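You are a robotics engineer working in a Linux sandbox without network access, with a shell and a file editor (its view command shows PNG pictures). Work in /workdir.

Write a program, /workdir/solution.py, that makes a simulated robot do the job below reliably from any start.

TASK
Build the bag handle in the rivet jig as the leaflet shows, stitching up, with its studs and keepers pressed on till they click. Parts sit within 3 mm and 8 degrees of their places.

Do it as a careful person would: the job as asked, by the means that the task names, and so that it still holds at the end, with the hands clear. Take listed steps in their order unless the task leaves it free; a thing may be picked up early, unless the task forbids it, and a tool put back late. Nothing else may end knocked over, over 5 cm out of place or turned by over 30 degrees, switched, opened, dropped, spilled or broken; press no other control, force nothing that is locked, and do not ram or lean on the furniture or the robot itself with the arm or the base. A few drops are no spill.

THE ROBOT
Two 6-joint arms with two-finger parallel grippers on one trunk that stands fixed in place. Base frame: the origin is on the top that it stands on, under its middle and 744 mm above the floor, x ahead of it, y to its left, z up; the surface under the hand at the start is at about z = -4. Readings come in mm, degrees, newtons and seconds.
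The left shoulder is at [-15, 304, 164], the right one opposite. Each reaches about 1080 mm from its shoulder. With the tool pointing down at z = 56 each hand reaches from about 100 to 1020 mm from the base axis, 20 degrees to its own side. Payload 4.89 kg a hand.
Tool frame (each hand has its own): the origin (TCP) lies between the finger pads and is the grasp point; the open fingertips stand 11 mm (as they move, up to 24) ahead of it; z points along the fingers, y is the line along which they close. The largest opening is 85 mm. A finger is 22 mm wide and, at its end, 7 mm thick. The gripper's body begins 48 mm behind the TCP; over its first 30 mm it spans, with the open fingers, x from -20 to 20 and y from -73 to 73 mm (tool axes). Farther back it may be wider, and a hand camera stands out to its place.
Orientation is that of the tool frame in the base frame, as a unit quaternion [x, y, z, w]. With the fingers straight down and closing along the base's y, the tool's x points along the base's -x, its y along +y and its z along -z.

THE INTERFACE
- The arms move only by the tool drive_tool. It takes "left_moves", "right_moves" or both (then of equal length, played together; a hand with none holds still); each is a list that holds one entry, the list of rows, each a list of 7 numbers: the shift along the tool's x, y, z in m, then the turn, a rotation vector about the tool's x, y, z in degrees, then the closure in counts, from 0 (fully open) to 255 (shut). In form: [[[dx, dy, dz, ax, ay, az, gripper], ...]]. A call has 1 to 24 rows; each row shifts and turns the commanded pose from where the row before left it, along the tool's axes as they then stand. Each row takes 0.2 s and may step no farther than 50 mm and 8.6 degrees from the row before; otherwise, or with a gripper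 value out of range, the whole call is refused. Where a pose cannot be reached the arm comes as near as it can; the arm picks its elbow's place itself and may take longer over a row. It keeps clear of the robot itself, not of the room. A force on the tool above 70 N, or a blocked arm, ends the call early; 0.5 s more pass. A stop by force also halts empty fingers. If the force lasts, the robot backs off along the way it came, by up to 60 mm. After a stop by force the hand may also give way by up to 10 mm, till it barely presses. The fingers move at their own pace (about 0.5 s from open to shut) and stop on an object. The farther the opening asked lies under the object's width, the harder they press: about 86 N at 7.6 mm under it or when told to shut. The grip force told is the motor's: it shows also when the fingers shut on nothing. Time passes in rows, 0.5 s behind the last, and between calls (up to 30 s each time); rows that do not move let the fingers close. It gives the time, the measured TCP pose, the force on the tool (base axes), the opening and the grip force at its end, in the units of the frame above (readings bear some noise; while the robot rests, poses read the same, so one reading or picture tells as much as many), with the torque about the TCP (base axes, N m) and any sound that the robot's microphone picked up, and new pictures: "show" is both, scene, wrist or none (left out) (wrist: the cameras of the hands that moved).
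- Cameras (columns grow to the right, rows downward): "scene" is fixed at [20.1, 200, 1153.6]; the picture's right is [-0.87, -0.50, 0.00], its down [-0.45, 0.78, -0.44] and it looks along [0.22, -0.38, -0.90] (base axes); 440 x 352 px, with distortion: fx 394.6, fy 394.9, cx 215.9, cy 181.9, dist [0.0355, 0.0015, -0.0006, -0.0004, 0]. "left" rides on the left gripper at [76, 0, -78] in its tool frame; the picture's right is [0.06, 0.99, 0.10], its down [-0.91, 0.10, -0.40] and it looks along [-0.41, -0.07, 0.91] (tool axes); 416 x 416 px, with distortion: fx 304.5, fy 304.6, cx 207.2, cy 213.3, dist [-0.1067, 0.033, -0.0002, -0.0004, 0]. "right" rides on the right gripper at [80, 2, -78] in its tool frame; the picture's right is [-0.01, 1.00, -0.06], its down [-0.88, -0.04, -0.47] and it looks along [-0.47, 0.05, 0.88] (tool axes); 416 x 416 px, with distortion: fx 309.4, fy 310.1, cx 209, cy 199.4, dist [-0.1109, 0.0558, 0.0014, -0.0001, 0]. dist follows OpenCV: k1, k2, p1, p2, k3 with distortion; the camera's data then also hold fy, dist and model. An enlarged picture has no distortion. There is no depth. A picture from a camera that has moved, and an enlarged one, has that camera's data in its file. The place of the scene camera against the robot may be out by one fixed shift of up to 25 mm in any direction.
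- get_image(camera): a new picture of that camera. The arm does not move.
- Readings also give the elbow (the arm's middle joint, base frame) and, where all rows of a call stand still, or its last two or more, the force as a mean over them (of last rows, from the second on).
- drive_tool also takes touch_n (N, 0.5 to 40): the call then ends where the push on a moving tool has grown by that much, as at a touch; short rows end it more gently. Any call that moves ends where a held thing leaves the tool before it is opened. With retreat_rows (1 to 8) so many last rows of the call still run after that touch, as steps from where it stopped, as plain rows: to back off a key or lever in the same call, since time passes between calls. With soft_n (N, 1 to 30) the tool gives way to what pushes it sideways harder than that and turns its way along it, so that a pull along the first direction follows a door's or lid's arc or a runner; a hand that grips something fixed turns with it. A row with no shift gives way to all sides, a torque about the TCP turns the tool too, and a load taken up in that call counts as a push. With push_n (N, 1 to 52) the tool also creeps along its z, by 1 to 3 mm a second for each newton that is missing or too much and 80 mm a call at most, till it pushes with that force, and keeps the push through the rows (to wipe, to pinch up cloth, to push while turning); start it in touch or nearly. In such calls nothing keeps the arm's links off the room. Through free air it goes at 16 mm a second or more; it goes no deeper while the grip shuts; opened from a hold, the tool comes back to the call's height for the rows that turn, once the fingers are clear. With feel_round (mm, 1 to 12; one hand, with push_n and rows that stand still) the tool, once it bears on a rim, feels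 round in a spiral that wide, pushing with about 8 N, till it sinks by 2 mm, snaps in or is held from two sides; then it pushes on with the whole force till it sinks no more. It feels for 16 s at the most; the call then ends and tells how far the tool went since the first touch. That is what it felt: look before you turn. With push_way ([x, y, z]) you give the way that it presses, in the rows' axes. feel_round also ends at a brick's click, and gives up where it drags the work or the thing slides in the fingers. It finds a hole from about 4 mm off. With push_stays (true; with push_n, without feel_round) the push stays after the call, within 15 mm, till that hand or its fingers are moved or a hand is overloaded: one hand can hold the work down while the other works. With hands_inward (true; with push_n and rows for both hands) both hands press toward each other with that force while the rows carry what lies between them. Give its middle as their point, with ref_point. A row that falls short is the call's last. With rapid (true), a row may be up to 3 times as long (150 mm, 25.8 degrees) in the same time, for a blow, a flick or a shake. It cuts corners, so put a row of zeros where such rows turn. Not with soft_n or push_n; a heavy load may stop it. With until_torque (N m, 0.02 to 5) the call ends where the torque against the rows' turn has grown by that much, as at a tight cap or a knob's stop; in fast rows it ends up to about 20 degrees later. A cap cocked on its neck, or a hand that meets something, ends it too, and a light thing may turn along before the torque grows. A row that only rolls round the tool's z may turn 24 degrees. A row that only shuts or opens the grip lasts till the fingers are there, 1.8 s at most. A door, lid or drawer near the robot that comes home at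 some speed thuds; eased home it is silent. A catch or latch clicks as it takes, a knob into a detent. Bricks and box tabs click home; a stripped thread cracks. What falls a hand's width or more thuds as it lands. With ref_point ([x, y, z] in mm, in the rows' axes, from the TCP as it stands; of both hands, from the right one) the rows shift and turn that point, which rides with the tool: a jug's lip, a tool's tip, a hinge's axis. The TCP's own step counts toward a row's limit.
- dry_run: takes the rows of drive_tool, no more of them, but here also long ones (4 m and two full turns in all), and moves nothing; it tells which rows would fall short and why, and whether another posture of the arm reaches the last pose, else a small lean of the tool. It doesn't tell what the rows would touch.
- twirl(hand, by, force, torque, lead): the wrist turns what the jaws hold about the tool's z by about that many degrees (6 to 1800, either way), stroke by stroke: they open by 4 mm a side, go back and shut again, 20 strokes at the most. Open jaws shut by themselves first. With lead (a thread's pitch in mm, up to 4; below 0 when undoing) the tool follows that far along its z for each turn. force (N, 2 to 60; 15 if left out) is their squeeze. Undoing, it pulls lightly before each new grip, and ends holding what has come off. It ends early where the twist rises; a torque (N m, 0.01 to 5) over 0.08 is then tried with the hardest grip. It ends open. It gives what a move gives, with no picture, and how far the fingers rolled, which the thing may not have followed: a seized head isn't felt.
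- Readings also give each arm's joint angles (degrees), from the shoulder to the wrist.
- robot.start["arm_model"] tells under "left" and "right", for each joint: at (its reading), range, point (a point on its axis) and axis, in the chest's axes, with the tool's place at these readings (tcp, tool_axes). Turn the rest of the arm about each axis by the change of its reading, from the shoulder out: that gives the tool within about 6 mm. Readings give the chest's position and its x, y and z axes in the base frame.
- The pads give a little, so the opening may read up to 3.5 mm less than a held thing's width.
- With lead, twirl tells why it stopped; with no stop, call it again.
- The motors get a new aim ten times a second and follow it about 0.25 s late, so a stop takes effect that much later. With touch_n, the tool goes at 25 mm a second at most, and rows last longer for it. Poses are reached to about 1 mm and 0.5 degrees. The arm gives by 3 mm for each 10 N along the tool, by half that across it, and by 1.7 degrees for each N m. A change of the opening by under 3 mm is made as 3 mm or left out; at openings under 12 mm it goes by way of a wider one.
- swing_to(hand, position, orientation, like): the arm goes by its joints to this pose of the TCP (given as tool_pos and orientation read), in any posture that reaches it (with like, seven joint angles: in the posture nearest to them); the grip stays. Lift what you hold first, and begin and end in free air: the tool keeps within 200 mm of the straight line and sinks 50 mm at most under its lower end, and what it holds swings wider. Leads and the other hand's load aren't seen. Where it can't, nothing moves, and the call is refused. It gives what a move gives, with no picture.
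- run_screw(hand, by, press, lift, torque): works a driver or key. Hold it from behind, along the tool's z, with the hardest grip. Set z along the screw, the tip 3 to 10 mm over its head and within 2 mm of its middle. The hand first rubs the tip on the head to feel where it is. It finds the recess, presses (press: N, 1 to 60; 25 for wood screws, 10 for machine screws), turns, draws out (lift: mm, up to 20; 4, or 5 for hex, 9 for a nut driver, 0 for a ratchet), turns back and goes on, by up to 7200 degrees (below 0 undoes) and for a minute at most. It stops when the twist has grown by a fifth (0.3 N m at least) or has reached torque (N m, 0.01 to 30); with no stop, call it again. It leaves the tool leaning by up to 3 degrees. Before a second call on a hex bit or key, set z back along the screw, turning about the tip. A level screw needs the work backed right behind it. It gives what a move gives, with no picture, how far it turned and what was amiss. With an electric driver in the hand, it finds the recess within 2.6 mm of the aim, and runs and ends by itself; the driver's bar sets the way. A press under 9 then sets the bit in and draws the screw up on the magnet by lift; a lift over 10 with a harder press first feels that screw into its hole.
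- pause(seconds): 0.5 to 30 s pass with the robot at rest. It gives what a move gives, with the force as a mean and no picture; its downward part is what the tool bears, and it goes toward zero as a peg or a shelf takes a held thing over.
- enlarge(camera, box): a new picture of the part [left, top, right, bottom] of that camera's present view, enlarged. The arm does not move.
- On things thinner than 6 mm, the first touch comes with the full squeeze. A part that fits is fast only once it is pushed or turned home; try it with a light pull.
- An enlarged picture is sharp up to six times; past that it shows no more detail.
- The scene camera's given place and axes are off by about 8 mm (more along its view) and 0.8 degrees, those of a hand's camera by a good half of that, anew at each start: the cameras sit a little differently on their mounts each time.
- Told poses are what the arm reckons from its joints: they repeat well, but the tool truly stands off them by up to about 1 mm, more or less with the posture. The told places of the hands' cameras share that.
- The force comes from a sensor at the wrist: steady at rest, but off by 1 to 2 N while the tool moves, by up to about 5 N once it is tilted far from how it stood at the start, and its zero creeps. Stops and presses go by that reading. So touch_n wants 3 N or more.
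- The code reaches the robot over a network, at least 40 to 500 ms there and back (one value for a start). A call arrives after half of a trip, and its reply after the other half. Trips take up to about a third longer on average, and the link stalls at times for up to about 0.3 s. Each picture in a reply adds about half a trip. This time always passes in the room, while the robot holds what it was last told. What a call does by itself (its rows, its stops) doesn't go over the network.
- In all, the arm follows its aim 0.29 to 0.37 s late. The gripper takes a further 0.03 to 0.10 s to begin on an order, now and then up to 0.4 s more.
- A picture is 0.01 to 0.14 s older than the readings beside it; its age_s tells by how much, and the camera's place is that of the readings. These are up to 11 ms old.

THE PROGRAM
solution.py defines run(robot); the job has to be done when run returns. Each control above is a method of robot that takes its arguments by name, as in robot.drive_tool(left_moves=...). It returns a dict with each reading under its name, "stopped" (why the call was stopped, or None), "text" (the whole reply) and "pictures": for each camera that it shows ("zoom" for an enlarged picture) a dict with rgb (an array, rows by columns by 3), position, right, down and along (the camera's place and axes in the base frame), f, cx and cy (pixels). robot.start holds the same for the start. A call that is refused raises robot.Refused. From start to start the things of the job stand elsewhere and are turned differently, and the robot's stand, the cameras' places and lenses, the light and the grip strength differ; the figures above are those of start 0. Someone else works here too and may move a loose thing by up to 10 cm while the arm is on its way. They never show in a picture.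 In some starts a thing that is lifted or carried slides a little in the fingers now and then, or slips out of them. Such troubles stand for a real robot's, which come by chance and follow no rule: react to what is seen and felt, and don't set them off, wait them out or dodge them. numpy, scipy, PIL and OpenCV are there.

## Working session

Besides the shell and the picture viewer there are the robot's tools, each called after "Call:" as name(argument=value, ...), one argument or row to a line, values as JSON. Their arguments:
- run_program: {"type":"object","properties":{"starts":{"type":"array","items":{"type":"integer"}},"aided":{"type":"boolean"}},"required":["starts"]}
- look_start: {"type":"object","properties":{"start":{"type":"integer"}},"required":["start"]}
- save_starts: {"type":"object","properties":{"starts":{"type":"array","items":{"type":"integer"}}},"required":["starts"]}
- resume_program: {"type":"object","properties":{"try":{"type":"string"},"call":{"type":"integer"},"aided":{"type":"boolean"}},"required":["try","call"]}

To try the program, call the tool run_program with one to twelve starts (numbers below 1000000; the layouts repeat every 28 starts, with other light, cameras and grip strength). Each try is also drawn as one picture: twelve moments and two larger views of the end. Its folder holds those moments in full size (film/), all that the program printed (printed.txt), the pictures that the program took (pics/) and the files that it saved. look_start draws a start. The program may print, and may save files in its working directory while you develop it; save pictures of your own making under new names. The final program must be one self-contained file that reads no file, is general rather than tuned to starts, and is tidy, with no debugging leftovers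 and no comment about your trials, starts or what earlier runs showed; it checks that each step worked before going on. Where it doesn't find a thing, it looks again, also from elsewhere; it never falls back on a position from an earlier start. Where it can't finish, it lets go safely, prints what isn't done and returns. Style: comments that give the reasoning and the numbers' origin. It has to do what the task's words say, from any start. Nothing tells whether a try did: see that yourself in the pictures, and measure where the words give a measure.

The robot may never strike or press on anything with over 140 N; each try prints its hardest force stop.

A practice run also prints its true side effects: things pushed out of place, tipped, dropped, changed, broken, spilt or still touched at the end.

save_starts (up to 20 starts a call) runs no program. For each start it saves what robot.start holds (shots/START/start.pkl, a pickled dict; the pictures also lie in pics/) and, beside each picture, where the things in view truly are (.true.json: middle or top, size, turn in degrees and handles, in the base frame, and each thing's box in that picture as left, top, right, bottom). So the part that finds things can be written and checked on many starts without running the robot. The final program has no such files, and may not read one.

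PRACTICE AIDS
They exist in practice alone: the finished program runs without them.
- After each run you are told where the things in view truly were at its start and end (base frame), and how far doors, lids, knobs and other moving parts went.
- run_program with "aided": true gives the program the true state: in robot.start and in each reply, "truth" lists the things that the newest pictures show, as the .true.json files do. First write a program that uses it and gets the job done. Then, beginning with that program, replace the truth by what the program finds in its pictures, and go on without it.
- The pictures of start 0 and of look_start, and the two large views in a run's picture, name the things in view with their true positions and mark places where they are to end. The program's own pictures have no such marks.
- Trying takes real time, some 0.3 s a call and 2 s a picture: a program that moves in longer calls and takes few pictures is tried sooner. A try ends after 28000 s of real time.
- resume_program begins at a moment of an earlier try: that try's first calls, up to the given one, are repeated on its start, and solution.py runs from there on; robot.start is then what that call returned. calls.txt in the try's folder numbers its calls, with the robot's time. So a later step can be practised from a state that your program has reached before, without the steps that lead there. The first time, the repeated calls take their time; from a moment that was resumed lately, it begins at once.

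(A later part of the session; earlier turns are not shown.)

```bash
cd /workdir && cat src/46_spot.py src/48_fit.py src/50_hand.py
```

```text
# ---------------------------------------------------------------------------------------------
# Spotting parts from afar
# ---------------------------------------------------------------------------------------------
def surroundings(view, window):
    """The median colour of the square of `window` mm round each cell."""
    size = int(window / view.grain) | 1
    offset = np.array([4.0, 0.0, 0.0])
    packed = np.uint8(((view.colours - offset) * 64 + 128.5).clip(0, 255))
    nearest = ndimage.distance_transform_edt(~view.seen, return_indices=True)[1]
    return (cv2.medianBlur(packed[tuple(nearest)], size) - 128.0) / 64 + offset


def wood_colour(view):
    """The table's colour: it is the warmest of the large surfaces."""
    cells = view.colours[view.seen]
    return np.median(cells[np.abs(cells[:, 1] - np.percentile(cells[:, 1], 70)) < 0.08], 0)


def spot_metal(view, scale):
    """Posts, studs and keepers in a top view, each as (name, middle, bearing, trust)."""
    tints, camera = view.colours - wood_colour(view), view.picture.pose()[0]
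    bright, warm, _ = np.moveaxis(view.colours - surroundings(view, 48), 2, 0)
    # Brass is warmer than wood and steel colder; either may glint. Knots are merely dark.
    contrast = np.hypot(warm / np.where(warm > 0, 0.2, 0.12), bright.clip(0) / 0.4)
    # Where a part merges with a plate's corner, its brass or its glint still tells.
    brass = (tints[..., 1] > 0.2) & (tints[..., 1] > tints[..., 2] + 0.1)
    glint = ndimage.binary_dilation(ndimage.white_tophat(tints[..., 0], 7) > 0.35, iterations=3)
    found = []
    for mask, weight in ((contrast > 1, 1.0), (brass, 0.9), (glint & ~brass, 0.5)):
        mask = ndimage.binary_fill_holes(ndimage.binary_closing(mask & view.seen))
        for blob in rectangles(view, mask, 40):
            length, width = blob.length / scale, blob.width / scale
            if length > 48 or not 6 < width < 26:
                continue
            distance = view.distance(blob.middle)
            inside = mask & (distance < blob.length / 2)
            rim = view.seen & (np.abs(distance - blob.length / 2 - 7) < 3)
            if not inside.any() or not rim.any():
                continue
            lean = apart(camera, blob.middle) / camera[2]  # seen aslant, a part looks longer
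            # A true part is of its size and colour, stands out well and lies on plain ground.
            plainly = (weight * min(1, contrast[inside].max() / 2.2) * (1 if blob.whole else 0.6)
                       * np.exp(-min(tints[rim, 1].std() / 0.2, 0.8) ** 2))
            cold = tints[inside, 1].mean() < -0.03
            solid = length > 26 and blob.area / scale ** 2 > 270 + 180 * lean
            for name, size, looks in (
                    ("stud", (14 + 4 * lean, 14), 1 if cold else 0.3),
                    ("post", (14 + 10 * lean, 14), 0.3 if cold or solid else 1),
                    ("keeper", (34 + 6 * lean, 14 + 6 * lean), 1 - 0.4 * cold if solid else 0.4)):
                sized = np.exp(-((length - size[0]) / 11) ** 2 - ((width - size[1]) / 8) ** 2)
                found.append((name, blob.middle, blob.yaw + 90, plainly * sized * looks))
    return found


def find_bars(view, shade, length, width, count):
    """The best places of a bar that stands out in `shade`, each as (middle, bearing, trust)."""
    if (shade[view.seen] > 0.6).sum() * view.grain ** 2 < 0.3 * length * width:
        return []
    size = int(np.hypot(*shade.shape))
    shade = np.float32(np.where(view.seen, shade.clip(0, 2), np.nan))
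    inner, flank = (int(round(share * width / view.grain)) for share in (0.28, 0.72))
    cells, beyond = int(length / view.grain) | 1, int(20 / view.grain)
    # A ridge all along the bar, and none just beyond its ends.
    kernel = np.r_[np.full(beyond, -0.25 / beyond), np.full(cells, 1 / cells),
                   np.full(beyond, -0.25 / beyond)]
    yaws, scores = np.arange(0, 180, 900 / length), []
    for yaw in yaws:
        warp = cv2.getRotationMatrix2D((shade.shape[1] / 2, shade.shape[0] / 2), -yaw, 1)
        warp[:, 2] += (size - np.array(shade.shape[::-1])) / 2
        turned = cv2.warpAffine(shade, warp, (size, size), borderValue=np.nan)
        ridge = (np.minimum(np.roll(turned, inner, 1), np.roll(turned, -inner, 1))
                 - np.maximum(np.roll(turned, flank, 1), np.roll(turned, -flank, 1)))
        score = ndimage.correlate1d(np.nan_to_num(ridge.clip(0, 1), nan=0.1), kernel, axis=0)
        scores.append(cv2.warpAffine(score, warp, shade.shape[::-1], flags=cv2.WARP_INVERSE_MAP))
    best, found = np.max(scores, 0), []
    for _ in range(count):
        cell = np.unravel_index(best.argmax(), best.shape)
        found.append((view.place(cell), yaws[np.argmax([s[cell] for s in scores])], best[cell]))
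        best = best * (view.distance(view.place(cell)) > 35)
    return found


def spot_leather(view, scale):
    """Strips and tabs in a top view, each as (name, middle, bearing, trust)."""
    bright = (view.colours - surroundings(view, 200))[..., 0]
    _, warm, red = np.moveaxis(view.colours - wood_colour(view), 2, 0)
    # Each shade is about 1 or more on its leather, and 0 on wood.
    looks = {"beige": ((bright + 2 * (warm + 0.18).clip(None, 0)) / 0.2, 290, 1),
             "black": (-(warm + 0.4 * bright) / 0.25, 290, 1),
             "core": (red / 0.3, 180, 1), "tab": (red / 0.16, 56, 2)}
    found = []
    for name, (shade, length, count) in looks.items():
        for middle, yaw, trust in find_bars(view, shade, length * scale, 25 * scale, count):
            if name == "tab":  # its brass ring, yellower than all else, marks the outer end
                ends = [view.distance(middle + way * scale * heading(yaw)) < 22 for way in (44, -44)]
                yellow = [(warm - red > 0.12)[view.seen & end].sum() for end in ends]
                trust *= np.clip(np.ptp(yellow) * view.grain ** 2 / 150, 0.3, 1)
                yaw += 180 * np.argmax(yellow)
                middle = middle - 7 * scale * heading(yaw)
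            found.append((name, middle, yaw, trust))
    return found


# ---------------------------------------------------------------------------------------------
# Fitting a part's outline to a close-up
# ---------------------------------------------------------------------------------------------
class Edges:
    """The colour edges of a picture, for fitting parts that lie near `point`."""

    def __init__(self, picture, point):
        self.picture = picture
        self.per_mm = picture.focal[0] / np.linalg.norm(point - picture.pose()[0])
        self.blur = max(0.16 * self.per_mm, 0.8)
        rgb = cv2.GaussianBlur(np.float32(picture.rgb), (0, 0), self.blur)
        # Relative changes of brightness, warmth and redness. Dividing by a broad mean, rather
        # than taking logarithms, leaves a blurred edge where it is.
        level = cv2.GaussianBlur(rgb, (0, 0), 6 * self.blur) + 10
        mix = np.float32([[1 / 3, 1.2, 1.2], [1 / 3, 0, -1.2], [1 / 3, -1.2, 0]])
        gx, gy = (cv2.Sobel(rgb, -1, *way) / level @ mix for way in ((1, 0), (0, 1)))
        self.tensor = np.dstack([(gx * gx).sum(2), 2 * (gx * gy).sum(2), (gy * gy).sum(2)])
        self.tensor /= np.median(self.tensor[..., ::2]) + 1e-7  # in units of the picture's grain
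        self.hidden = np.float32(picture.fingers(0.6))

    def across(self, pixels, normals, tensor=None):
        """Edge strength across the outline: `pixels` holds a row for each of its points."""
        tensor = self.picture.sample(self.tensor if tensor is None else tensor, pixels)
        x, y = normals.T
        return np.sqrt(np.einsum("ijk,ki->ij", tensor, [x * x, x * y, y * y]).clip(0))

    def brassy(self, part):
        """Whether the part is of a much warmer colour than the grey or blue around it."""
        warmth = colours(self.picture.rgb)[..., 1]
        inside = self.picture.cover([part.at(body) for body in part.kind.bodies])
        around = self.picture.cover([part.box(3)]) & ~inside
        return inside.any() and np.percentile(warmth[inside], 70) > np.percentile(warmth[around], 30) + 0.4

    def outline(self, part):
        """Points (part's frame) on its visible outline and rims, and their normals (picture)."""
        picture, loops, hulls = self.picture, [], []
        for body in part.kind.bodies:
            pixels = np.float32(picture.project(part.at(body)))
            order = cv2.convexHull(pixels, returnPoints=False)[:, 0]
            loops.append(evenly(body[order], int(12 * np.sqrt(np.ptp(body, axis=0).sum()))))
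            hulls.append(pixels[order])
        toward = picture.pose()[0] - part.p
        facing = toward @ part.R[:, 2] / np.linalg.norm(toward)
        loops += [rim for rim, side in part.kind.rims if side * facing > 0.3]
        points, normals = [], []
        for index, loop in enumerate(loops):
            pixels = picture.project(part.at(loop))
            along = np.roll(pixels, 1, 0) - np.roll(pixels, -1, 0)
            free = picture.shows(part.at(loop)) & (picture.sample(self.hidden, pixels[None])[0] == 0)
            for hull in (hulls[:index] + hulls[index + 1:]) if index < len(hulls) else ():
                free &= [cv2.pointPolygonTest(hull, tuple(pixel), True) < -0.1 for pixel in pixels]
            points.append(loop[free])
            normals.append((along[:, ::-1] * (1, -1) / np.hypot(*along.T)[:, None])[free])
        return np.vstack(points), np.vstack(normals)

    def search(self, seeds, ways, reach):
        """The seeds, each shifted along two ways to where it meets most edges; the best first."""
        step = max(np.sqrt(np.prod(reach)) / 14, 0.3)
        shifts = corners(*(np.arange(-r, r + step / 2, step) for r in reach)) @ ways
        tensor = cv2.GaussianBlur(self.tensor, (0, 0), 0.4 * step * self.per_mm)
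        found = []
        for seed in seeds:
            points, normals = self.outline(seed)
            if len(points) < 20:
                found.append((0, seed))
                continue
            skip = len(points) // 90 + 1
            pixels = self.picture.project(seed.at(points[::skip])[:, None] + shifts)
            strength = self.across(pixels, normals[::skip], tensor)
            scores = (strength / (strength + 8)).mean(0)
            found.append((scores.max(), seed.moved(shifts[scores.argmax()])))
        return [part for _, part in sorted(found, key=lambda pair: -pair[0])]

    def snap_to(self, part, band):
        """Outline points, their normals and the edges' pixels within `band` mm; the share found."""
        points, normals = self.outline(part)
        if len(points) < 20:
            return points[:0], normals[:0], normals[:0], 0.0
        offsets = np.linspace(-1, 1, 41) * max(band * self.per_mm, 1.5)
        pixels = self.picture.project(part.at(points))[:, None] + normals[:, None] * offsets[:, None]
        strength = self.across(pixels, normals)
        peak = strength.argmax(1)
        found = (peak % 40 > 0) & (strength.max(1) > 3.5)
        return points[found], normals[found], pixels[found, peak[found]], found.mean()

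    def refine(self, part, axes, doubt, prior=None):
        """The pose near `part` that fits the edges; its trust is the share of them found.

        `doubt` says how far (mm, degrees) it may lie from `prior`, along and about the axes.
        """
        def posed(x):
            spin = cv2.Rodrigues(axes @ np.radians(x[3:]))[0]
            return Part(part.name, prior.p + axes @ x[:3], spin @ prior.R, part.scale)

        def misses(x):
            return ((self.picture.project(posed(x).at(points)) - edges) * normals).sum(1) / self.blur

        prior = prior or part
        x = np.r_[(part.p - prior.p) @ axes,
                  Rotation.from_matrix(part.R @ prior.R.T).as_rotvec(degrees=True) @ axes]
        for band in (2.5, 1.6) * (part.kind.holes > 1) + (1.0, 0.6, 0.4):
            points, normals, edges, _ = self.snap_to(posed(x), band)
            for _ in range(4):  # Gauss-Newton, in which stray edges count little
                miss = misses(x)
                slopes = np.transpose([(misses(x + step) - miss) / 0.01 for step in 0.01 * np.eye(6)])
                weighed = slopes.T * 0.5 / (1 + (2 * miss / max(band, 1) ** 2) ** 2)
                pull = np.diag(1 / np.square(doubt))
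                x = x - np.linalg.solve(weighed @ slopes + pull, weighed @ miss + pull @ x)
        fitted = posed(x)
        fitted.trust = self.snap_to(fitted, 0.3)[3]
        return fitted


def evenly(loop, count):
    """So many points at even steps round a closed line."""
    loop = np.vstack([loop, loop[:1]])
    run = np.r_[0, np.linalg.norm(np.diff(loop, axis=0), axis=1).cumsum()]
    steps = np.linspace(0, run[-1], count, endpoint=False)
    return np.transpose([np.interp(steps, run, column) for column in loop.T])


# ---------------------------------------------------------------------------------------------
# Moving a hand
# ---------------------------------------------------------------------------------------------
WIDE_OPEN = 85.0
PINCH = 4.0  # asking for this much less than a part's width grips it with about 40 N
ROW_SHIFT, ROW_TURN, ROWS_PER_CALL = 45.0, 8.0, 24  # a little under the interface's limits
TRAVEL_FLOOR = 58.0  # above all that lies on the table: the finished handle ends below z = 52
ROOMY = 36.0  # from this clearance of the ball model on, the robot never refuses a pose
TIGHT = 8.0  # and below this one a pose is not even asked for
OVER_LEAFLET = 335.0  # TCP height that clears the leaflet (at most 290 mm tall) wherever it is
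# Where an idle arm waits (swing, reach, wrist height): folded over its foot or, to let the other
# hand at a part beside that foot, drawn up slim with its shoulder turned away.
RESTS = [(25, 300, OVER_LEAFLET + TOOL_LENGTH),
         *((swing, 200, 860) for swing in (0, 60, -60, 100, -100, 140, -140))]


@functools.lru_cache
def gripper_balls(opening):
    """The gripper's body (first seven balls), fingers, cable plug and camera, in the tool frame."""
    half, tip = opening / 2, fingertip(opening)
    finger = np.array([[0, half + 4, tip - 12, 12], [0, half + 10, tip - 40, 16],
                       [0, 38 + half / 3, -55, 22]])
    return np.vstack([rods(((0, 0, -250), (0, 0, -85), 40, 7)), finger, finger * (1, -1, 1, 1),
                      [[-35, 0, -88, 20], [80, 0, -85, 24]]])


class Hand:
    """One arm with its gripper and camera."""

    def __init__(self, robot, name):
        self.robot, self.name, self.sign = robot, name, 1 if name == "left" else -1
        self.other = None
        self.jig = None
        self.hold(None)
        self.snapped = False  # whether the microphone has heard a part snap on
        self.camera_error = np.zeros(6)
        self.asked_opening = WIDE_OPEN
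        self.read(robot.start)
        self.obstacles = []  # convex bodies, each as the equations of its faces
        self.blocked = []  # places at which the hand has met something unforeseen
        self.lens = robot.start["pictures"][name]
        first = Picture(self, self.lens)
        self.camera_place = self.R.T @ (first.told_place - self.p)
        self.camera_axes = self.R.T @ first.told_axes
        self.rests = [Posture(self.sign, [*rest, 0, 90, 0]) for rest in RESTS]
        for rest in self.rests:
            rest.body = self.body(rest)

    def read(self, reply):
        self.reply = reply
        self.p = np.array(reply[self.name + "_tool_pos"], float)
        self.R = Rotation.from_quat(reply[self.name + "_orientation"]).as_matrix()
        self.force = np.array(reply[self.name + "_contact_force"], float)
        self.opening = reply[self.name + "_width"]
        self.now = self.posture(self.p, self.R)
        self.now.body = self.body(self.now)

    def hold(self, part):
        """Note what the fingers hold, as a part in the tool frame."""
        self.held, self.load = part, part.balls() if part else np.zeros((0, 4))

    # -- clearance

    def fence(self, obstacles):
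        """Keep off these bodies from now on, and give up the rests to which they bar the way."""
        self.obstacles = obstacles
        self.rests[2:] = [rest for rest in self.rests[2:] if all(
            self.clearance(posture, None) >= ROOMY
            for posture in self.leg(self.rests[1].numbers, rest.numbers))]

    def balls(self, posture, opening=None):
        """Balls round the wrist, gripper, camera and load."""
        tool = np.vstack([gripper_balls(round(opening or self.opening)), self.load])
        tool[:, :3] = tool[:, :3] @ posture.R.T + posture.p
        return np.vstack([tool, posture.outer])

    def posture(self, p, R):
        return Posture.of(self.sign, p, R)

    def body(self, posture, opening=None):
        return np.vstack([posture.inner, posture.middle, self.balls(posture, opening)])

    def clearance(self, posture, other, opening=None):
        """Least distance from itself, the obstacles and the other arm (in a posture, if given)."""
        if not posture.valid or any(np.linalg.norm(posture.p - p) < 40 for p in self.blocked):
            return -np.inf
        hand = self.balls(posture, opening)
        arm = np.vstack([hand, posture.middle])
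        # The mast and the obstacles are drawn generously, so they need less room.
        gaps = [gap(hand, posture.inner), gap(hand[7:-9], posture.middle), gap(arm, MAST) + 20]
        for faces in self.obstacles:
            outside = (arm[:, :3] @ faces[:, :3].T + faces[:, 3]).max(1)
            gaps.append((outside - arm[:, 3]).min() + 10)
        if other:
            gaps.append(gap(np.vstack([arm, posture.inner]), other.body))
        return min(gaps)

    # -- paths

    def leg(self, start, end):
        """Postures from one set of numbers to another, some 25 mm or 7 degrees apart."""
        change = end - start
        arc = np.radians(change[0]) * np.hypot(max(start[1], end[1]), WRIST_SIDE)
        count = int(max(np.linalg.norm([arc, *change[1:3]]) / 25, np.abs(change[3:]).sum() / 7)) + 1
        return (Posture(self.sign, start + change * (i + 1) / count) for i in range(count))

    def route(self, p, R):
        """Poses that lead to (p, R) through free air, or None: direct, lifted or drawn in."""
        start, end, other = self.now, self.posture(p, R), self.other.now
        if self.clearance(end, other) < TIGHT:
            return None
        need = min(ROOMY, max(self.clearance(start, other), 0), self.clearance(end, other)) - 3
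        floor = min(TRAVEL_FLOOR, self.lowest(start), self.lowest(end)) - 3
        a, b = start.numbers, end.numbers
        top = max(a[2], b[2]) + 20

        def via(numbers, height, reach=None, swing=None):
            return np.r_[swing or numbers[0], reach or numbers[1], height, numbers[3:]]

        def detours():
            yield []
            yield [via((a + b) / 2, top + 20)]
            yield [via(a, top), via(b, top)]
            for height, reach in [*itertools.product((top, 450, 620), (380, 300, 480)), (800, 200)]:
                yield [via((a + b) / 2, height, reach)]
                for swing in (None, (a[0] + b[0]) / 2, -25):  # where the wrist does its turning
                    yield [via(a, height, reach, swing), via(b, height, reach, swing)]
                yield [via(a, height), via(a, height, reach), via(b, height, reach), via(b, height)]

        for detour in detours():
            stops, path = [a, *detour, b], []
            for posture in itertools.chain(*map(self.leg, stops, stops[1:])):
                if self.clearance(posture, other) < need or self.lowest(posture) < floor:
                    break
                path.append((posture.p, posture.R))
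            else:
                return path
        return None

    def lowest(self, posture):
        balls = self.balls(posture)
        return (balls[:, 2] - balls[:, 3]).min()

    def rows(self, poses, shift=ROW_SHIFT, swing=ROW_TURN):
        """The interface's rows from the present pose through the given ones."""
        rows, p, R = [], self.p, self.R
        for index, (next_p, next_R) in enumerate(poses):
            if index + 1 < len(poses) and np.linalg.norm(poses[index + 1][0] - p) < shift \
                    and angle_between(R, poses[index + 1][1]) < swing:
                continue
            spin = Rotation.from_matrix(R.T @ next_R).as_rotvec(degrees=True)
            count = int(max(np.linalg.norm(next_p - p) / shift, np.linalg.norm(spin) / swing)) + 1
            for _ in range(count):
                rows.append((np.r_[R.T @ (next_p - p) / 1000, spin] / count).tolist())
                R = R @ Rotation.from_rotvec(spin / count, degrees=True).as_matrix()
            p = next_p
        return rows

    def feasible(self, poses, last=()):
        """Whether the robot itself agrees to the poses (thinned to fit one call) and `last`."""
        picks = np.unique(np.linspace(0, len(poses) - 1, 20 - len(last)).round().astype(int))
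        rows, p, R = [], self.p, self.R
        for next_p, next_R in [poses[i] for i in picks] + list(last):
            spin = Rotation.from_matrix(R.T @ next_R).as_rotvec(degrees=True)
            rows.append([*map(float, np.r_[R.T @ (next_p - p) / 1000, spin]), 128.0])
            p, R = next_p, next_R
        return "fall short" not in self.robot.dry_run(**{self.name + "_moves": [rows]})["text"]

    # -- moves

    def drive(self, poses, shift=ROW_SHIFT, opening=None, rest=0, **options):
        """Go through the poses, then stand for `rest` rows. Returns why it stopped, or None."""
        if opening is not None:
            self.asked_opening = opening
        counts = float(np.clip(255 * (1 - self.asked_opening / WIDE_OPEN), 0, 255))
        rows = [row + [counts] for row in self.rows(poses, shift) + [[0.0] * 6] * rest]
        for first in range(0, len(rows), ROWS_PER_CALL):
            moves = {self.name + "_moves": [rows[first:first + ROWS_PER_CALL]]}
            self.read(self.robot.drive_tool(**moves, **options))
            odd(self, moves, options)
            self.snapped |= "snap" in self.reply.get("heard", "")
            if self.held and self.opening < self.asked_opening + PINCH / 2:
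                name = self.held.name
                self.hold(None)
                raise Mishap(f"the {name} is not in the fingers")
            if self.reply["stopped"]:
                break
        return self.reply["stopped"]

    def travel(self, p, R, opening=None, then=()):
        """Go to a pose through free air, if there is a way and the poses `then` can follow."""
        path = self.route(p, R)
        if path is None or not self.feasible(path, then):
            note("  no way", self.name, p, "route" if path is None else "dry run")
            return False
        path.insert(0, (self.p, self.R))
        # A load goes at half speed, as one would carry a small loose thing.
        stopped = self.drive(path[1:], ROW_SHIFT / (1.8 if self.held else 1), opening, rest=1)
        if stopped or np.linalg.norm(self.p - p) > 8:
            note("travel off", self.name, stopped, self.p - p)
        if stopped:  # back along the way that is known to be free
            reached = np.argmin([np.linalg.norm(self.p - place) for place, _ in path])
            met = self.p
            self.drive(path[reached::-1], rest=1)
            if np.linalg.norm(self.p - met) > 60:
                self.blocked.append(met)
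        return not stopped and np.linalg.norm(self.p - p) < 15

    def go_to_any(self, poses, room=ROOMY, opening=None):
        """Go to the first of the poses that has the room and a way to it."""
        return any(self.clearance(self.posture(p, R), self.other.now, opening) >= room
                   and self.travel(p, R, opening) for p, R in poses)

    def park(self, rest=None):
        """Go to a rest; if the other hand is in the way, that one withdraws first."""
        rest, home = rest or self.rests[0], self.other.rests[0]
        return (np.linalg.norm(self.p - rest.p) < 20
                or gap(rest.body, self.other.now.body) >= ROOMY and self.travel(rest.p, rest.R)
                or self.other.travel(home.p, home.R) and self.travel(rest.p, rest.R))

    def trouble(self, poses, opening=None):
        """How awkward the poses are (0: not at all), and where the other arm had best be."""
        postures = [self.posture(p, R) for p, R in poses]
        own = min(self.clearance(posture, None, opening) for posture in postures)
        if own < TIGHT:
            return np.inf, None
        body, options = np.vstack([self.body(posture, opening) for posture in postures]), []
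        for bother, rest in zip([0, 5, *range(12, 30)], [self.other.now, *self.other.rests]):
            room = min(own, gap(body, rest.body))
            options.append((bother + 2 * max(ROOMY + 4 - room, 0) if room >= TIGHT else np.inf, rest))
            if room >= min(own, ROOMY + 4):
                break
        cost, rest = min(options, key=lambda option: option[0])
        # Keep the wrist's last joint near its middle, and spare it needless turning.
        roll, present = postures[0].numbers[5], self.now.numbers[5]
        return cost + abs(roll - present) / 40 + abs(roll) / 60 + max(abs(roll) - 150, 0), rest

    def squeeze(self, opening):
        """Move only the fingers."""
        self.drive([], opening=opening, rest=1)

    def rise(self, height, pace=ROW_SHIFT):
        return self.drive([(self.p + height * UP, self.R)], shift=pace)

    def back_off(self, distance, pace):
        """Draw the fingers back along their own length."""
        return self.drive([(self.p - distance * self.R[:, 2], self.R)], shift=pace)

    # -- camera

    def preview(self, p=None, R=None):
        """The geometry of the picture that the camera would take from a pose."""
        p, R = self.p if p is None else p, self.R if R is None else R
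        right, down, along = (R @ self.camera_axes).T
        picture = Picture(self, dict(self.lens, position=p + R @ self.camera_place,
                                     right=right, down=down, along=along))
        picture.tool_p, picture.tool_R = p, R
        return picture

    def snap(self):
        return Picture(self, self.robot.get_image(camera=self.name)["pictures"][self.name])

    def zoom(self, points):
        """An enlarged picture of the square round the points, six times at the most."""
        pixels, size = self.preview().project(points), self.lens["rgb"].shape[0]
        low, high = pixels.min(0).clip(0, size), pixels.max(0).clip(0, size)
        side = int(np.clip((high - low).max(), size / 6, size))
        left, top = map(int, ((low + high - side) / 2).clip(0, size - side))
        reply = self.robot.enlarge(camera=self.name, box=[left, top, left + side, top + side])
        return Picture(self, reply["pictures"]["zoom"])

    def camera_at(self, place, R):
        """The TCP position that brings the camera to a place."""
        return np.asarray(place, float) - R @ self.camera_place
```

```bash
cd /workdir && cat src/60_cell.py src/70_find.py
```

```text
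# ---------------------------------------------------------------------------------------------
# Getting to know the workplace
# ---------------------------------------------------------------------------------------------
TOLD_TABLE = -4.0  # the table's height to within 10 mm, until it has been measured
TABLE = np.array([[-110.0, -770.0], [780.0, 740.0]])  # corners of the area to be searched
OVERHANG = 70.0  # the arms may pass the table's sides by this much; walls and shelves stand off more
HOVER = 85.0  # with the TCP this high over a thing, the hand camera looks right at it


def cube(middle, half, height=0.0):
    return middle + corners((-half, half), (-half, half), (0, height))


def in_sight(place, points, balls, spare=8.0):
    """Which of the points can be seen from `place` past the balls."""
    rays = points - place
    length = np.linalg.norm(rays, axis=1, keepdims=True)
    centres = balls[:, :3] - place
    along = (rays / length @ centres.T)
    across = (centres ** 2).sum(1) - along ** 2
    return ~((along > 0) & (along < length) & (across < (balls[:, 3] + spare) ** 2)).any(1)


class Workplace:
    """Both hands and what they have learnt about the leaflet and the jig."""

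    def __init__(self, robot):
        self.left, self.right = self.hands = Hand(robot, "left"), Hand(robot, "right")
        self.left.other, self.right.other = self.right, self.left
        self.table, self.scale = TOLD_TABLE, 1.0
        self.leaflet = None
        self.borders = np.zeros((0, 4))  # of the table, as planes that face inward

    def table_view(self, picture, z, grain=2.0):
        """A top view of the table, in which the robot and the leaflet count as unseen."""
        frame = picture.on_level(corners(*[(0, len(picture.rgb))] * 2), z)[:, :2].clip(*TABLE)
        low, high = frame.min(0), frame.max(0)
        view = TopView(picture, at_height((low + high) / 2, z), (high - low) / 2 + 10, grain)
        coarse = view.points[::4, ::4]
        free = self.unhidden(picture, coarse.reshape(-1, 3), picture.hand.other.now)
        free = np.kron(free.reshape(coarse.shape[:2]), np.ones((4, 4), bool))
        view.seen &= free[:view.seen.shape[0], :view.seen.shape[1]]
        return view

    def on_table(self, points, margin):
        return (points @ self.borders[:, :3].T + self.borders[:, 3] > margin).all(1)

    def unhidden(self, picture, points, other_arm):
        hand = picture.hand
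        own = hand.posture(picture.tool_p, picture.tool_R)
        balls = np.vstack([own.inner, own.middle, other_arm.body, MAST])
        free = picture.shows(points) & self.on_table(points, 5)
        free[free] = in_sight(picture.pose()[0], points[free], balls)
        screen = np.float32(picture.cover([self.leaflet]) | picture.fingers())
        return free & (picture.sample(screen, picture.project(points)[None])[0] == 0)

    def side_border(self, picture, outward):
        """The plane at which the table's wood ends, or the picture does, in a direction."""
        start = at_height(picture.tool_p, self.table) - 100 * outward
        view = TopView(picture, start + 250 * outward, (250, 200), 5, bearing(outward))
        view.seen &= self.unhidden(picture, view.points.reshape(-1, 3),
                                   picture.hand.other.now).reshape(view.seen.shape)
        warmth = view.colours[..., 1]
        wood = view.seen & (warmth > np.median(warmth[:24][view.seen[:24]]) - 0.15)
        wooden = wood.sum(1) > 0.25 * view.seen.sum(1) + 3
        # Strips that lie on the table make gaps too, but none of 60 mm.
        beyond = ndimage.binary_opening(~np.r_[wooden, [False] * 12], np.ones(12))
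        reach = start @ outward + view.grain * beyond.argmax()
        foot = ARM_FOOT * (1, picture.hand.sign, 1) @ outward + 75  # that stands on the table
        note("border", picture.hand.name, reach, foot)
        return [*-outward, max(reach, foot)]

    def fence(self, sheet, sides):
        """Make obstacles of the leaflet and of the room round the table, to which it is square."""
        self.leaflet = leaflet_corners(sheet, self.table)
        back = heading(sheet[2])
        self.borders = np.array([[*-back, back @ self.leaflet[-1]]])  # a wall is right behind it
        self.borders = np.vstack([self.borders, *(
            self.side_border(side, heading(sheet[2] + 90 * side.hand.sign)) for side in sides)])
        walls = self.borders + np.outer((0, OVERHANG, OVERHANG), (0, 0, 0, 1))
        for hand in self.hands:
            hand.fence([ConvexHull(self.leaflet).equations, *walls[:, None]])
            note("rests", [round(r.numbers[0]) for r in hand.rests])

    def read_leaflet(self):
        """Find the leaflet and the table's sides. Returns the long strips from the bottom up."""
        for hand in self.hands:
            hand.rise(max(OVER_LEAFLET - hand.p[2], 0))
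        if not (self.right.park() and self.left.park()):
            raise Failed("the arms find no way to their rests")
        sides = [keep("side", hand.snap()) for hand in self.hands]
        hand = self.left
        guesses = corners(range(380, 660, 14), range(-330, 340, 15), range(-21, 22, 7),
                          range(380, 480, 25))
        for y, yaw in ((20, 0), (150, 20), (-100, -20), (20, 0)):
            R = aim(yaw, 24)
            if not hand.go_to_any((hand.camera_at((x, y, 460), R), R) for x in (180, 240, 300)):
                continue
            sheet, fit = match_sheet(keep("leaflet", hand.snap()), self.table, guesses)
            if fit < 0.75:  # a true match correlates with about 0.95
                continue
            self.fence(sheet, sides)
            # Face it squarely, with the fingers swung up out of the way of its top row.
            place = at_height(sheet, 380) - 250 * heading(sheet[2])
            hand.go_to_any((hand.camera_at(place, R), R)
                           for R in (aim(sheet[2], tilt) for tilt in (38, 32)))
            picture = keep("sheet", hand.zoom(self.leaflet[:4]))
            sheet, fit = match_sheet(picture, self.table, sheet + corners(*[(-8, 0, 8)] * 2, [0], [0]))
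            order = read_order(picture, sheet, self.table) if fit > 0.75 else None
            note("leaflet", sheet, fit, order)
            if order:
                return order
        raise Failed("the leaflet could not be read")

    def find_jig(self):
        """The jig to within about 10 mm, from its blue plate."""
        hand = self.left
        places = [(310, 0), (310, 200), (310, -150), (220, 0), (420, 0)]
        for _ in range(8):
            place = at_height(places.pop(0), 440) if places else None
            if place is None or not hand.go_to_any(
                    (hand.camera_at(place, R), R) for R in (aim(yaw, -22) for yaw in (0, -90, -45))):
                continue
            plate = find_plate(self.table_view(keep("jig", hand.snap()), self.table + PLATE_TOP))
            note("plate", plate)
            if plate and 0.87 < plate.length / PLATE[0] < 1.14 and plate.whole:
                return Jig([*plate.middle[:2], self.table + BAR_TOP, plate.yaw % 180,
                            plate.length / PLATE[0]])
            if plate and apart(plate.middle, place) > 25:
                places.insert(0, plate.middle)
        raise Failed("the jig was not found")

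    def calibrate(self, hand, rough):
        """Find how the hand's camera truly sits, and the jig, from views of the empty pockets.

        Turning the hand about its own axis shows the camera's offset across it, tilting it the
        offset along it, and near and far views its angles.
        """
        hand.other.park()
        hand.jig, sightings = rough, []
        ahead = bearing(rough.middle - ARM_FOOT * (1, hand.sign, 1)) + 15 * hand.sign
        views = [(0, 0, 0, 190), (0, 0, -22, 80), (0, 0, 25, 80), (0, 0, 0, 45),
                 (0, 120, 0, HOVER), (0, 0, 0, HOVER), (0, -120, 0, HOVER),
                 (-100, -30, 0, HOVER), (100, -30, 0, HOVER)]
        spare_views = [(0, 60, 15, 120), (0, -60, -15, 120), (50, 90, 0, 60), (-50, -90, 0, 60)]
        for count, (along, yaw, tilt, distance) in enumerate(views + spare_views, 1):
            target = hand.jig.at((along * hand.sign, 0, 0))
            turns = [aim(ahead + hand.sign * yaw + more, tilt) for more in (0, -25, 25, -50, 50)]
            if hand.go_to_any(((target - distance * R[:, 2], R) for R in turns), opening=WIDE_OPEN):
                near = np.abs(POCKETS - along * hand.sign) < (130 if count == 1 else 60)
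                picture = keep("calib", hand.zoom(np.vstack([cube(p, 16) for p in hand.jig.pockets()[near]])))
                sightings += find_pockets(picture, hand.jig, 14 if count < 7 else 8)
            if len(sightings) >= 3:
                hand.camera_error, hand.jig, misses = adjust(sightings, rough)
                good = {id(sighting[0]) for sighting, miss in zip(sightings, misses) if miss < 0.6}
                if count >= len(views) and len(good) >= len(views) - 1:
                    break
        else:
            raise Failed(f"the {hand.name} camera could not be calibrated on the jig's pockets")
        note("calib", hand.name, count, len(sightings), hand.camera_error, hand.jig.numbers, round(hand.jig.scale, 4), "miss", np.mean(misses), np.max(misses), "r", np.median(RINGS) / hand.jig.scale)
        self.table, self.scale = hand.jig.table, hand.jig.scale


# ---------------------------------------------------------------------------------------------
# Keeping track of the loose parts
# ---------------------------------------------------------------------------------------------
REST_HEIGHT = 17.0  # of the rests on which the leather lies, to about 2 mm


def overlap(one, other):
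    return flat_gap(one.balls(), other.balls()) < -3


class Stock:
    """Where loose parts have been sighted, and how often each bit of the table has been seen."""

    def __init__(self, place):
        self.place = place
        self.sightings, self.refuted = [], []
        self.built = {}  # the parts that are in place, by their seats
        self.last_seen = None  # the part being worked on, where it last was
        self.in_the_way = [place.left.jig.balls()]
        self.upset = False  # once something has gone wrong, parts may also lie on the jig
        cells = corners(*(np.arange(low, high, 30) for low, high in TABLE.T), [place.table])
        self.cells = cells[place.on_table(cells, 20)]
        self.looks = np.zeros(len(self.cells))
        self.dice = np.random.default_rng(0)

    def paint_out_jig(self, view):
        """Give the jig and what is built in it the table's colour, so that strays stand out."""
        picture, jig = view.picture, view.picture.hand.jig
        wood = wood_colour(view)
        cold = wood[1] - view.colours[..., 1]

        def under(bodies):
            return view.lay(np.float32(picture.cover(bodies))) > 0

        x, y = np.array(PLATE) / 2 + 4
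        plate = under([jig.at(corners((-x, x), (-y, y), (-BAR_TOP, PLATE_TOP - BAR_TOP)))])
        if self.upset and (plate & view.seen).any():
            blue = np.percentile(cold[plate & view.seen], 80)
            plate &= ndimage.binary_dilation(cold > 0.72 * blue)
        # A tab's ring stands out by 30 mm from its leather.
        built = [np.vstack([part.box(2), part.box(6) + 24 * part.R[:, 0]]) if part.name == "tab"
                 else part.box(2) for part in self.built.values()]
        view.colours[plate | under(built) | under(jig.fittings()) & (cold > 0.2)] = wood

    def scan(self, picture):
        """Note the parts that a picture shows."""
        place = self.place
        for spot, foot, grain in ((spot_leather, REST_HEIGHT, 3.0), (spot_metal, 0, 1.5)):
            view = place.table_view(picture, place.table + max(foot + 3, 7), grain)
            if view.seen.sum() > 400:
                self.paint_out_jig(view)
                for name, middle, yaw, trust in spot(view, place.scale):
                    part = Part(name, at_height(middle, place.table + foot), turn("z", yaw),
                                place.scale, trust)
                    if trust > 0.15 and (self.upset or not picture.hand.jig.covers(middle, -5)):
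                        self.add(part)

    def add(self, part):
        """Note a sighting. Each close look that found nothing at its place halves its trust."""
        part.trust *= 0.5 ** sum(other.name == part.name and overlap(other, part)
                                 for other in self.refuted)
        twins = [other for other in self.sightings if other.name == part.name and overlap(other, part)]
        if part.trust >= max([other.trust for other in twins] + [0.1]):
            self.sightings = [other for other in self.sightings if other not in twins] + [part]

    def expect(self, part):
        """Note where a part should have come to rest."""
        settled = part.turned(turn("z", part.yaw) @ turn("y", part.lie))
        if not part.kind.holes and not self.place.left.jig.covers(part.p):
            settled = settled.moved((self.place.table - settled.foot()) * UP)
        settled.trust = 0.6
        self.sightings.append(settled)

    def is_built(self, part):
        return any(other.name == part.name and np.linalg.norm(other.middle() - part.middle()) < 9
                   for other in self.built.values())

    def forget(self, part):
        """Strike out what was sighted at a part's place, but not the parts that lie on or under it."""
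        self.sightings = [other for other in self.sightings if not overlap(other, part)
                          or bool(other.kind.holes) != bool(part.kind.holes) and other.trust > 0.7]

    def likely(self, name):
        """Sightings of one kind as (trust, part), the likeliest first."""
        leather = [part for part in self.sightings if part.kind.holes and part.trust > 0.6]
        rated = []
        for part in self.sightings:
            if part.name == name:
                # Rails, rings and holes pass for small parts, and a piece of the core for a tab.
                doubtful = any(other.kind.holes > part.kind.holes
                               and flat_gap(other.balls(), part.balls()) < 8 for other in leather)
                rated.append((part.trust * (0.5 if doubtful else 1), part))
        return sorted(rated, key=lambda pair: -pair[0])

    def look(self, worth):
        """Scan the picture that shows most of the cells' worth. Returns whether there was one."""
        place, views = self.place, []
        wanted = worth > worth.max() / 30
        cells, worth = self.cells[wanted], worth[wanted]
        for cell in self.dice.choice(cells, 90, p=worth / worth.sum()):
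            for hand in place.hands:
                R = aim(self.dice.uniform(-180, 180), self.dice.uniform(-22, 5))
                p = hand.camera_at(cell - self.dice.uniform(350, 440) * R @ hand.camera_axes[:, 2], R)
                rest = hand.other.rests[0]
                if hand.clearance(hand.posture(p, R), rest) > ROOMY + 10 and p[0] > 50:
                    shown = place.unhidden(hand.preview(p, R), cells, rest)
                    busy = np.linalg.norm(hand.other.p - rest.p) < 20
                    views.append((worth[shown].sum() * (1.3 if busy else 1), hand, rest, p, R))
        for _, hand, rest, p, R in sorted(views, key=lambda view: -view[0])[:8]:
            if hand.other.park(rest) and hand.travel(p, R, WIDE_OPEN):
                picture = keep("survey", hand.snap(), built=[(b.name, b.p, b.R, b.scale) for b in self.built.values()])
                self.scan(picture)
                # A part at the edge of the view may be missed, so that counts as less of a look.
                self.looks += np.mean([place.unhidden(picture, self.cells + shift, hand.other.now)
                                       for shift in corners((-16, 16), (-16, 16), [0])], 0) ** 3
                note("view", len(LOG) - 1, hand.name, p, (self.looks < 1).sum(), "t", hand.reply["t"])
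                return True
        return False

    def look_further(self):
        """Look where it has looked least, the middle of the table counting most."""
        x, y, _ = (self.cells - self.place.left.jig.middle).T
        self.look(0.15 ** (self.looks - self.looks.min()) * np.exp(-(x / 330) ** 2 - (y / 650) ** 2))

    def look_round(self, point):
        self.look(np.exp(-((self.cells - point)[:, :2] ** 2).sum(1) / 130 ** 2))

    def survey(self, wanted):
        """Look round until the wanted numbers of parts have been sighted well."""
        for _ in range(9):
            if all(sum(trust > 0.7 for trust, _ in self.likely(name)) >= count
                   for name, count in wanted.items()):
                break
            self.look_further()

    def best(self, name):
        """Take the likeliest sighting of a kind off the list; for a poor one, look on first."""
        for least in np.geomspace(0.45, 0.05, 20):
            trust, part = (self.likely(name) + [(0, None)])[0]
            if trust > least:
                self.sightings.remove(part)
                return part
            self.look_further()
        raise Failed(f"no {name} was found")

    def neighbours(self, of=None):
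        """Balls round the things that the fingers must miss when they go for a part."""
        loose = [part for name in KINDS for trust, part in self.likely(name)
                 if trust > 0.5 and not (of and overlap(of, part))]
        return np.vstack(self.in_the_way + [part.balls() for part in (*loose, *self.built.values())])
```

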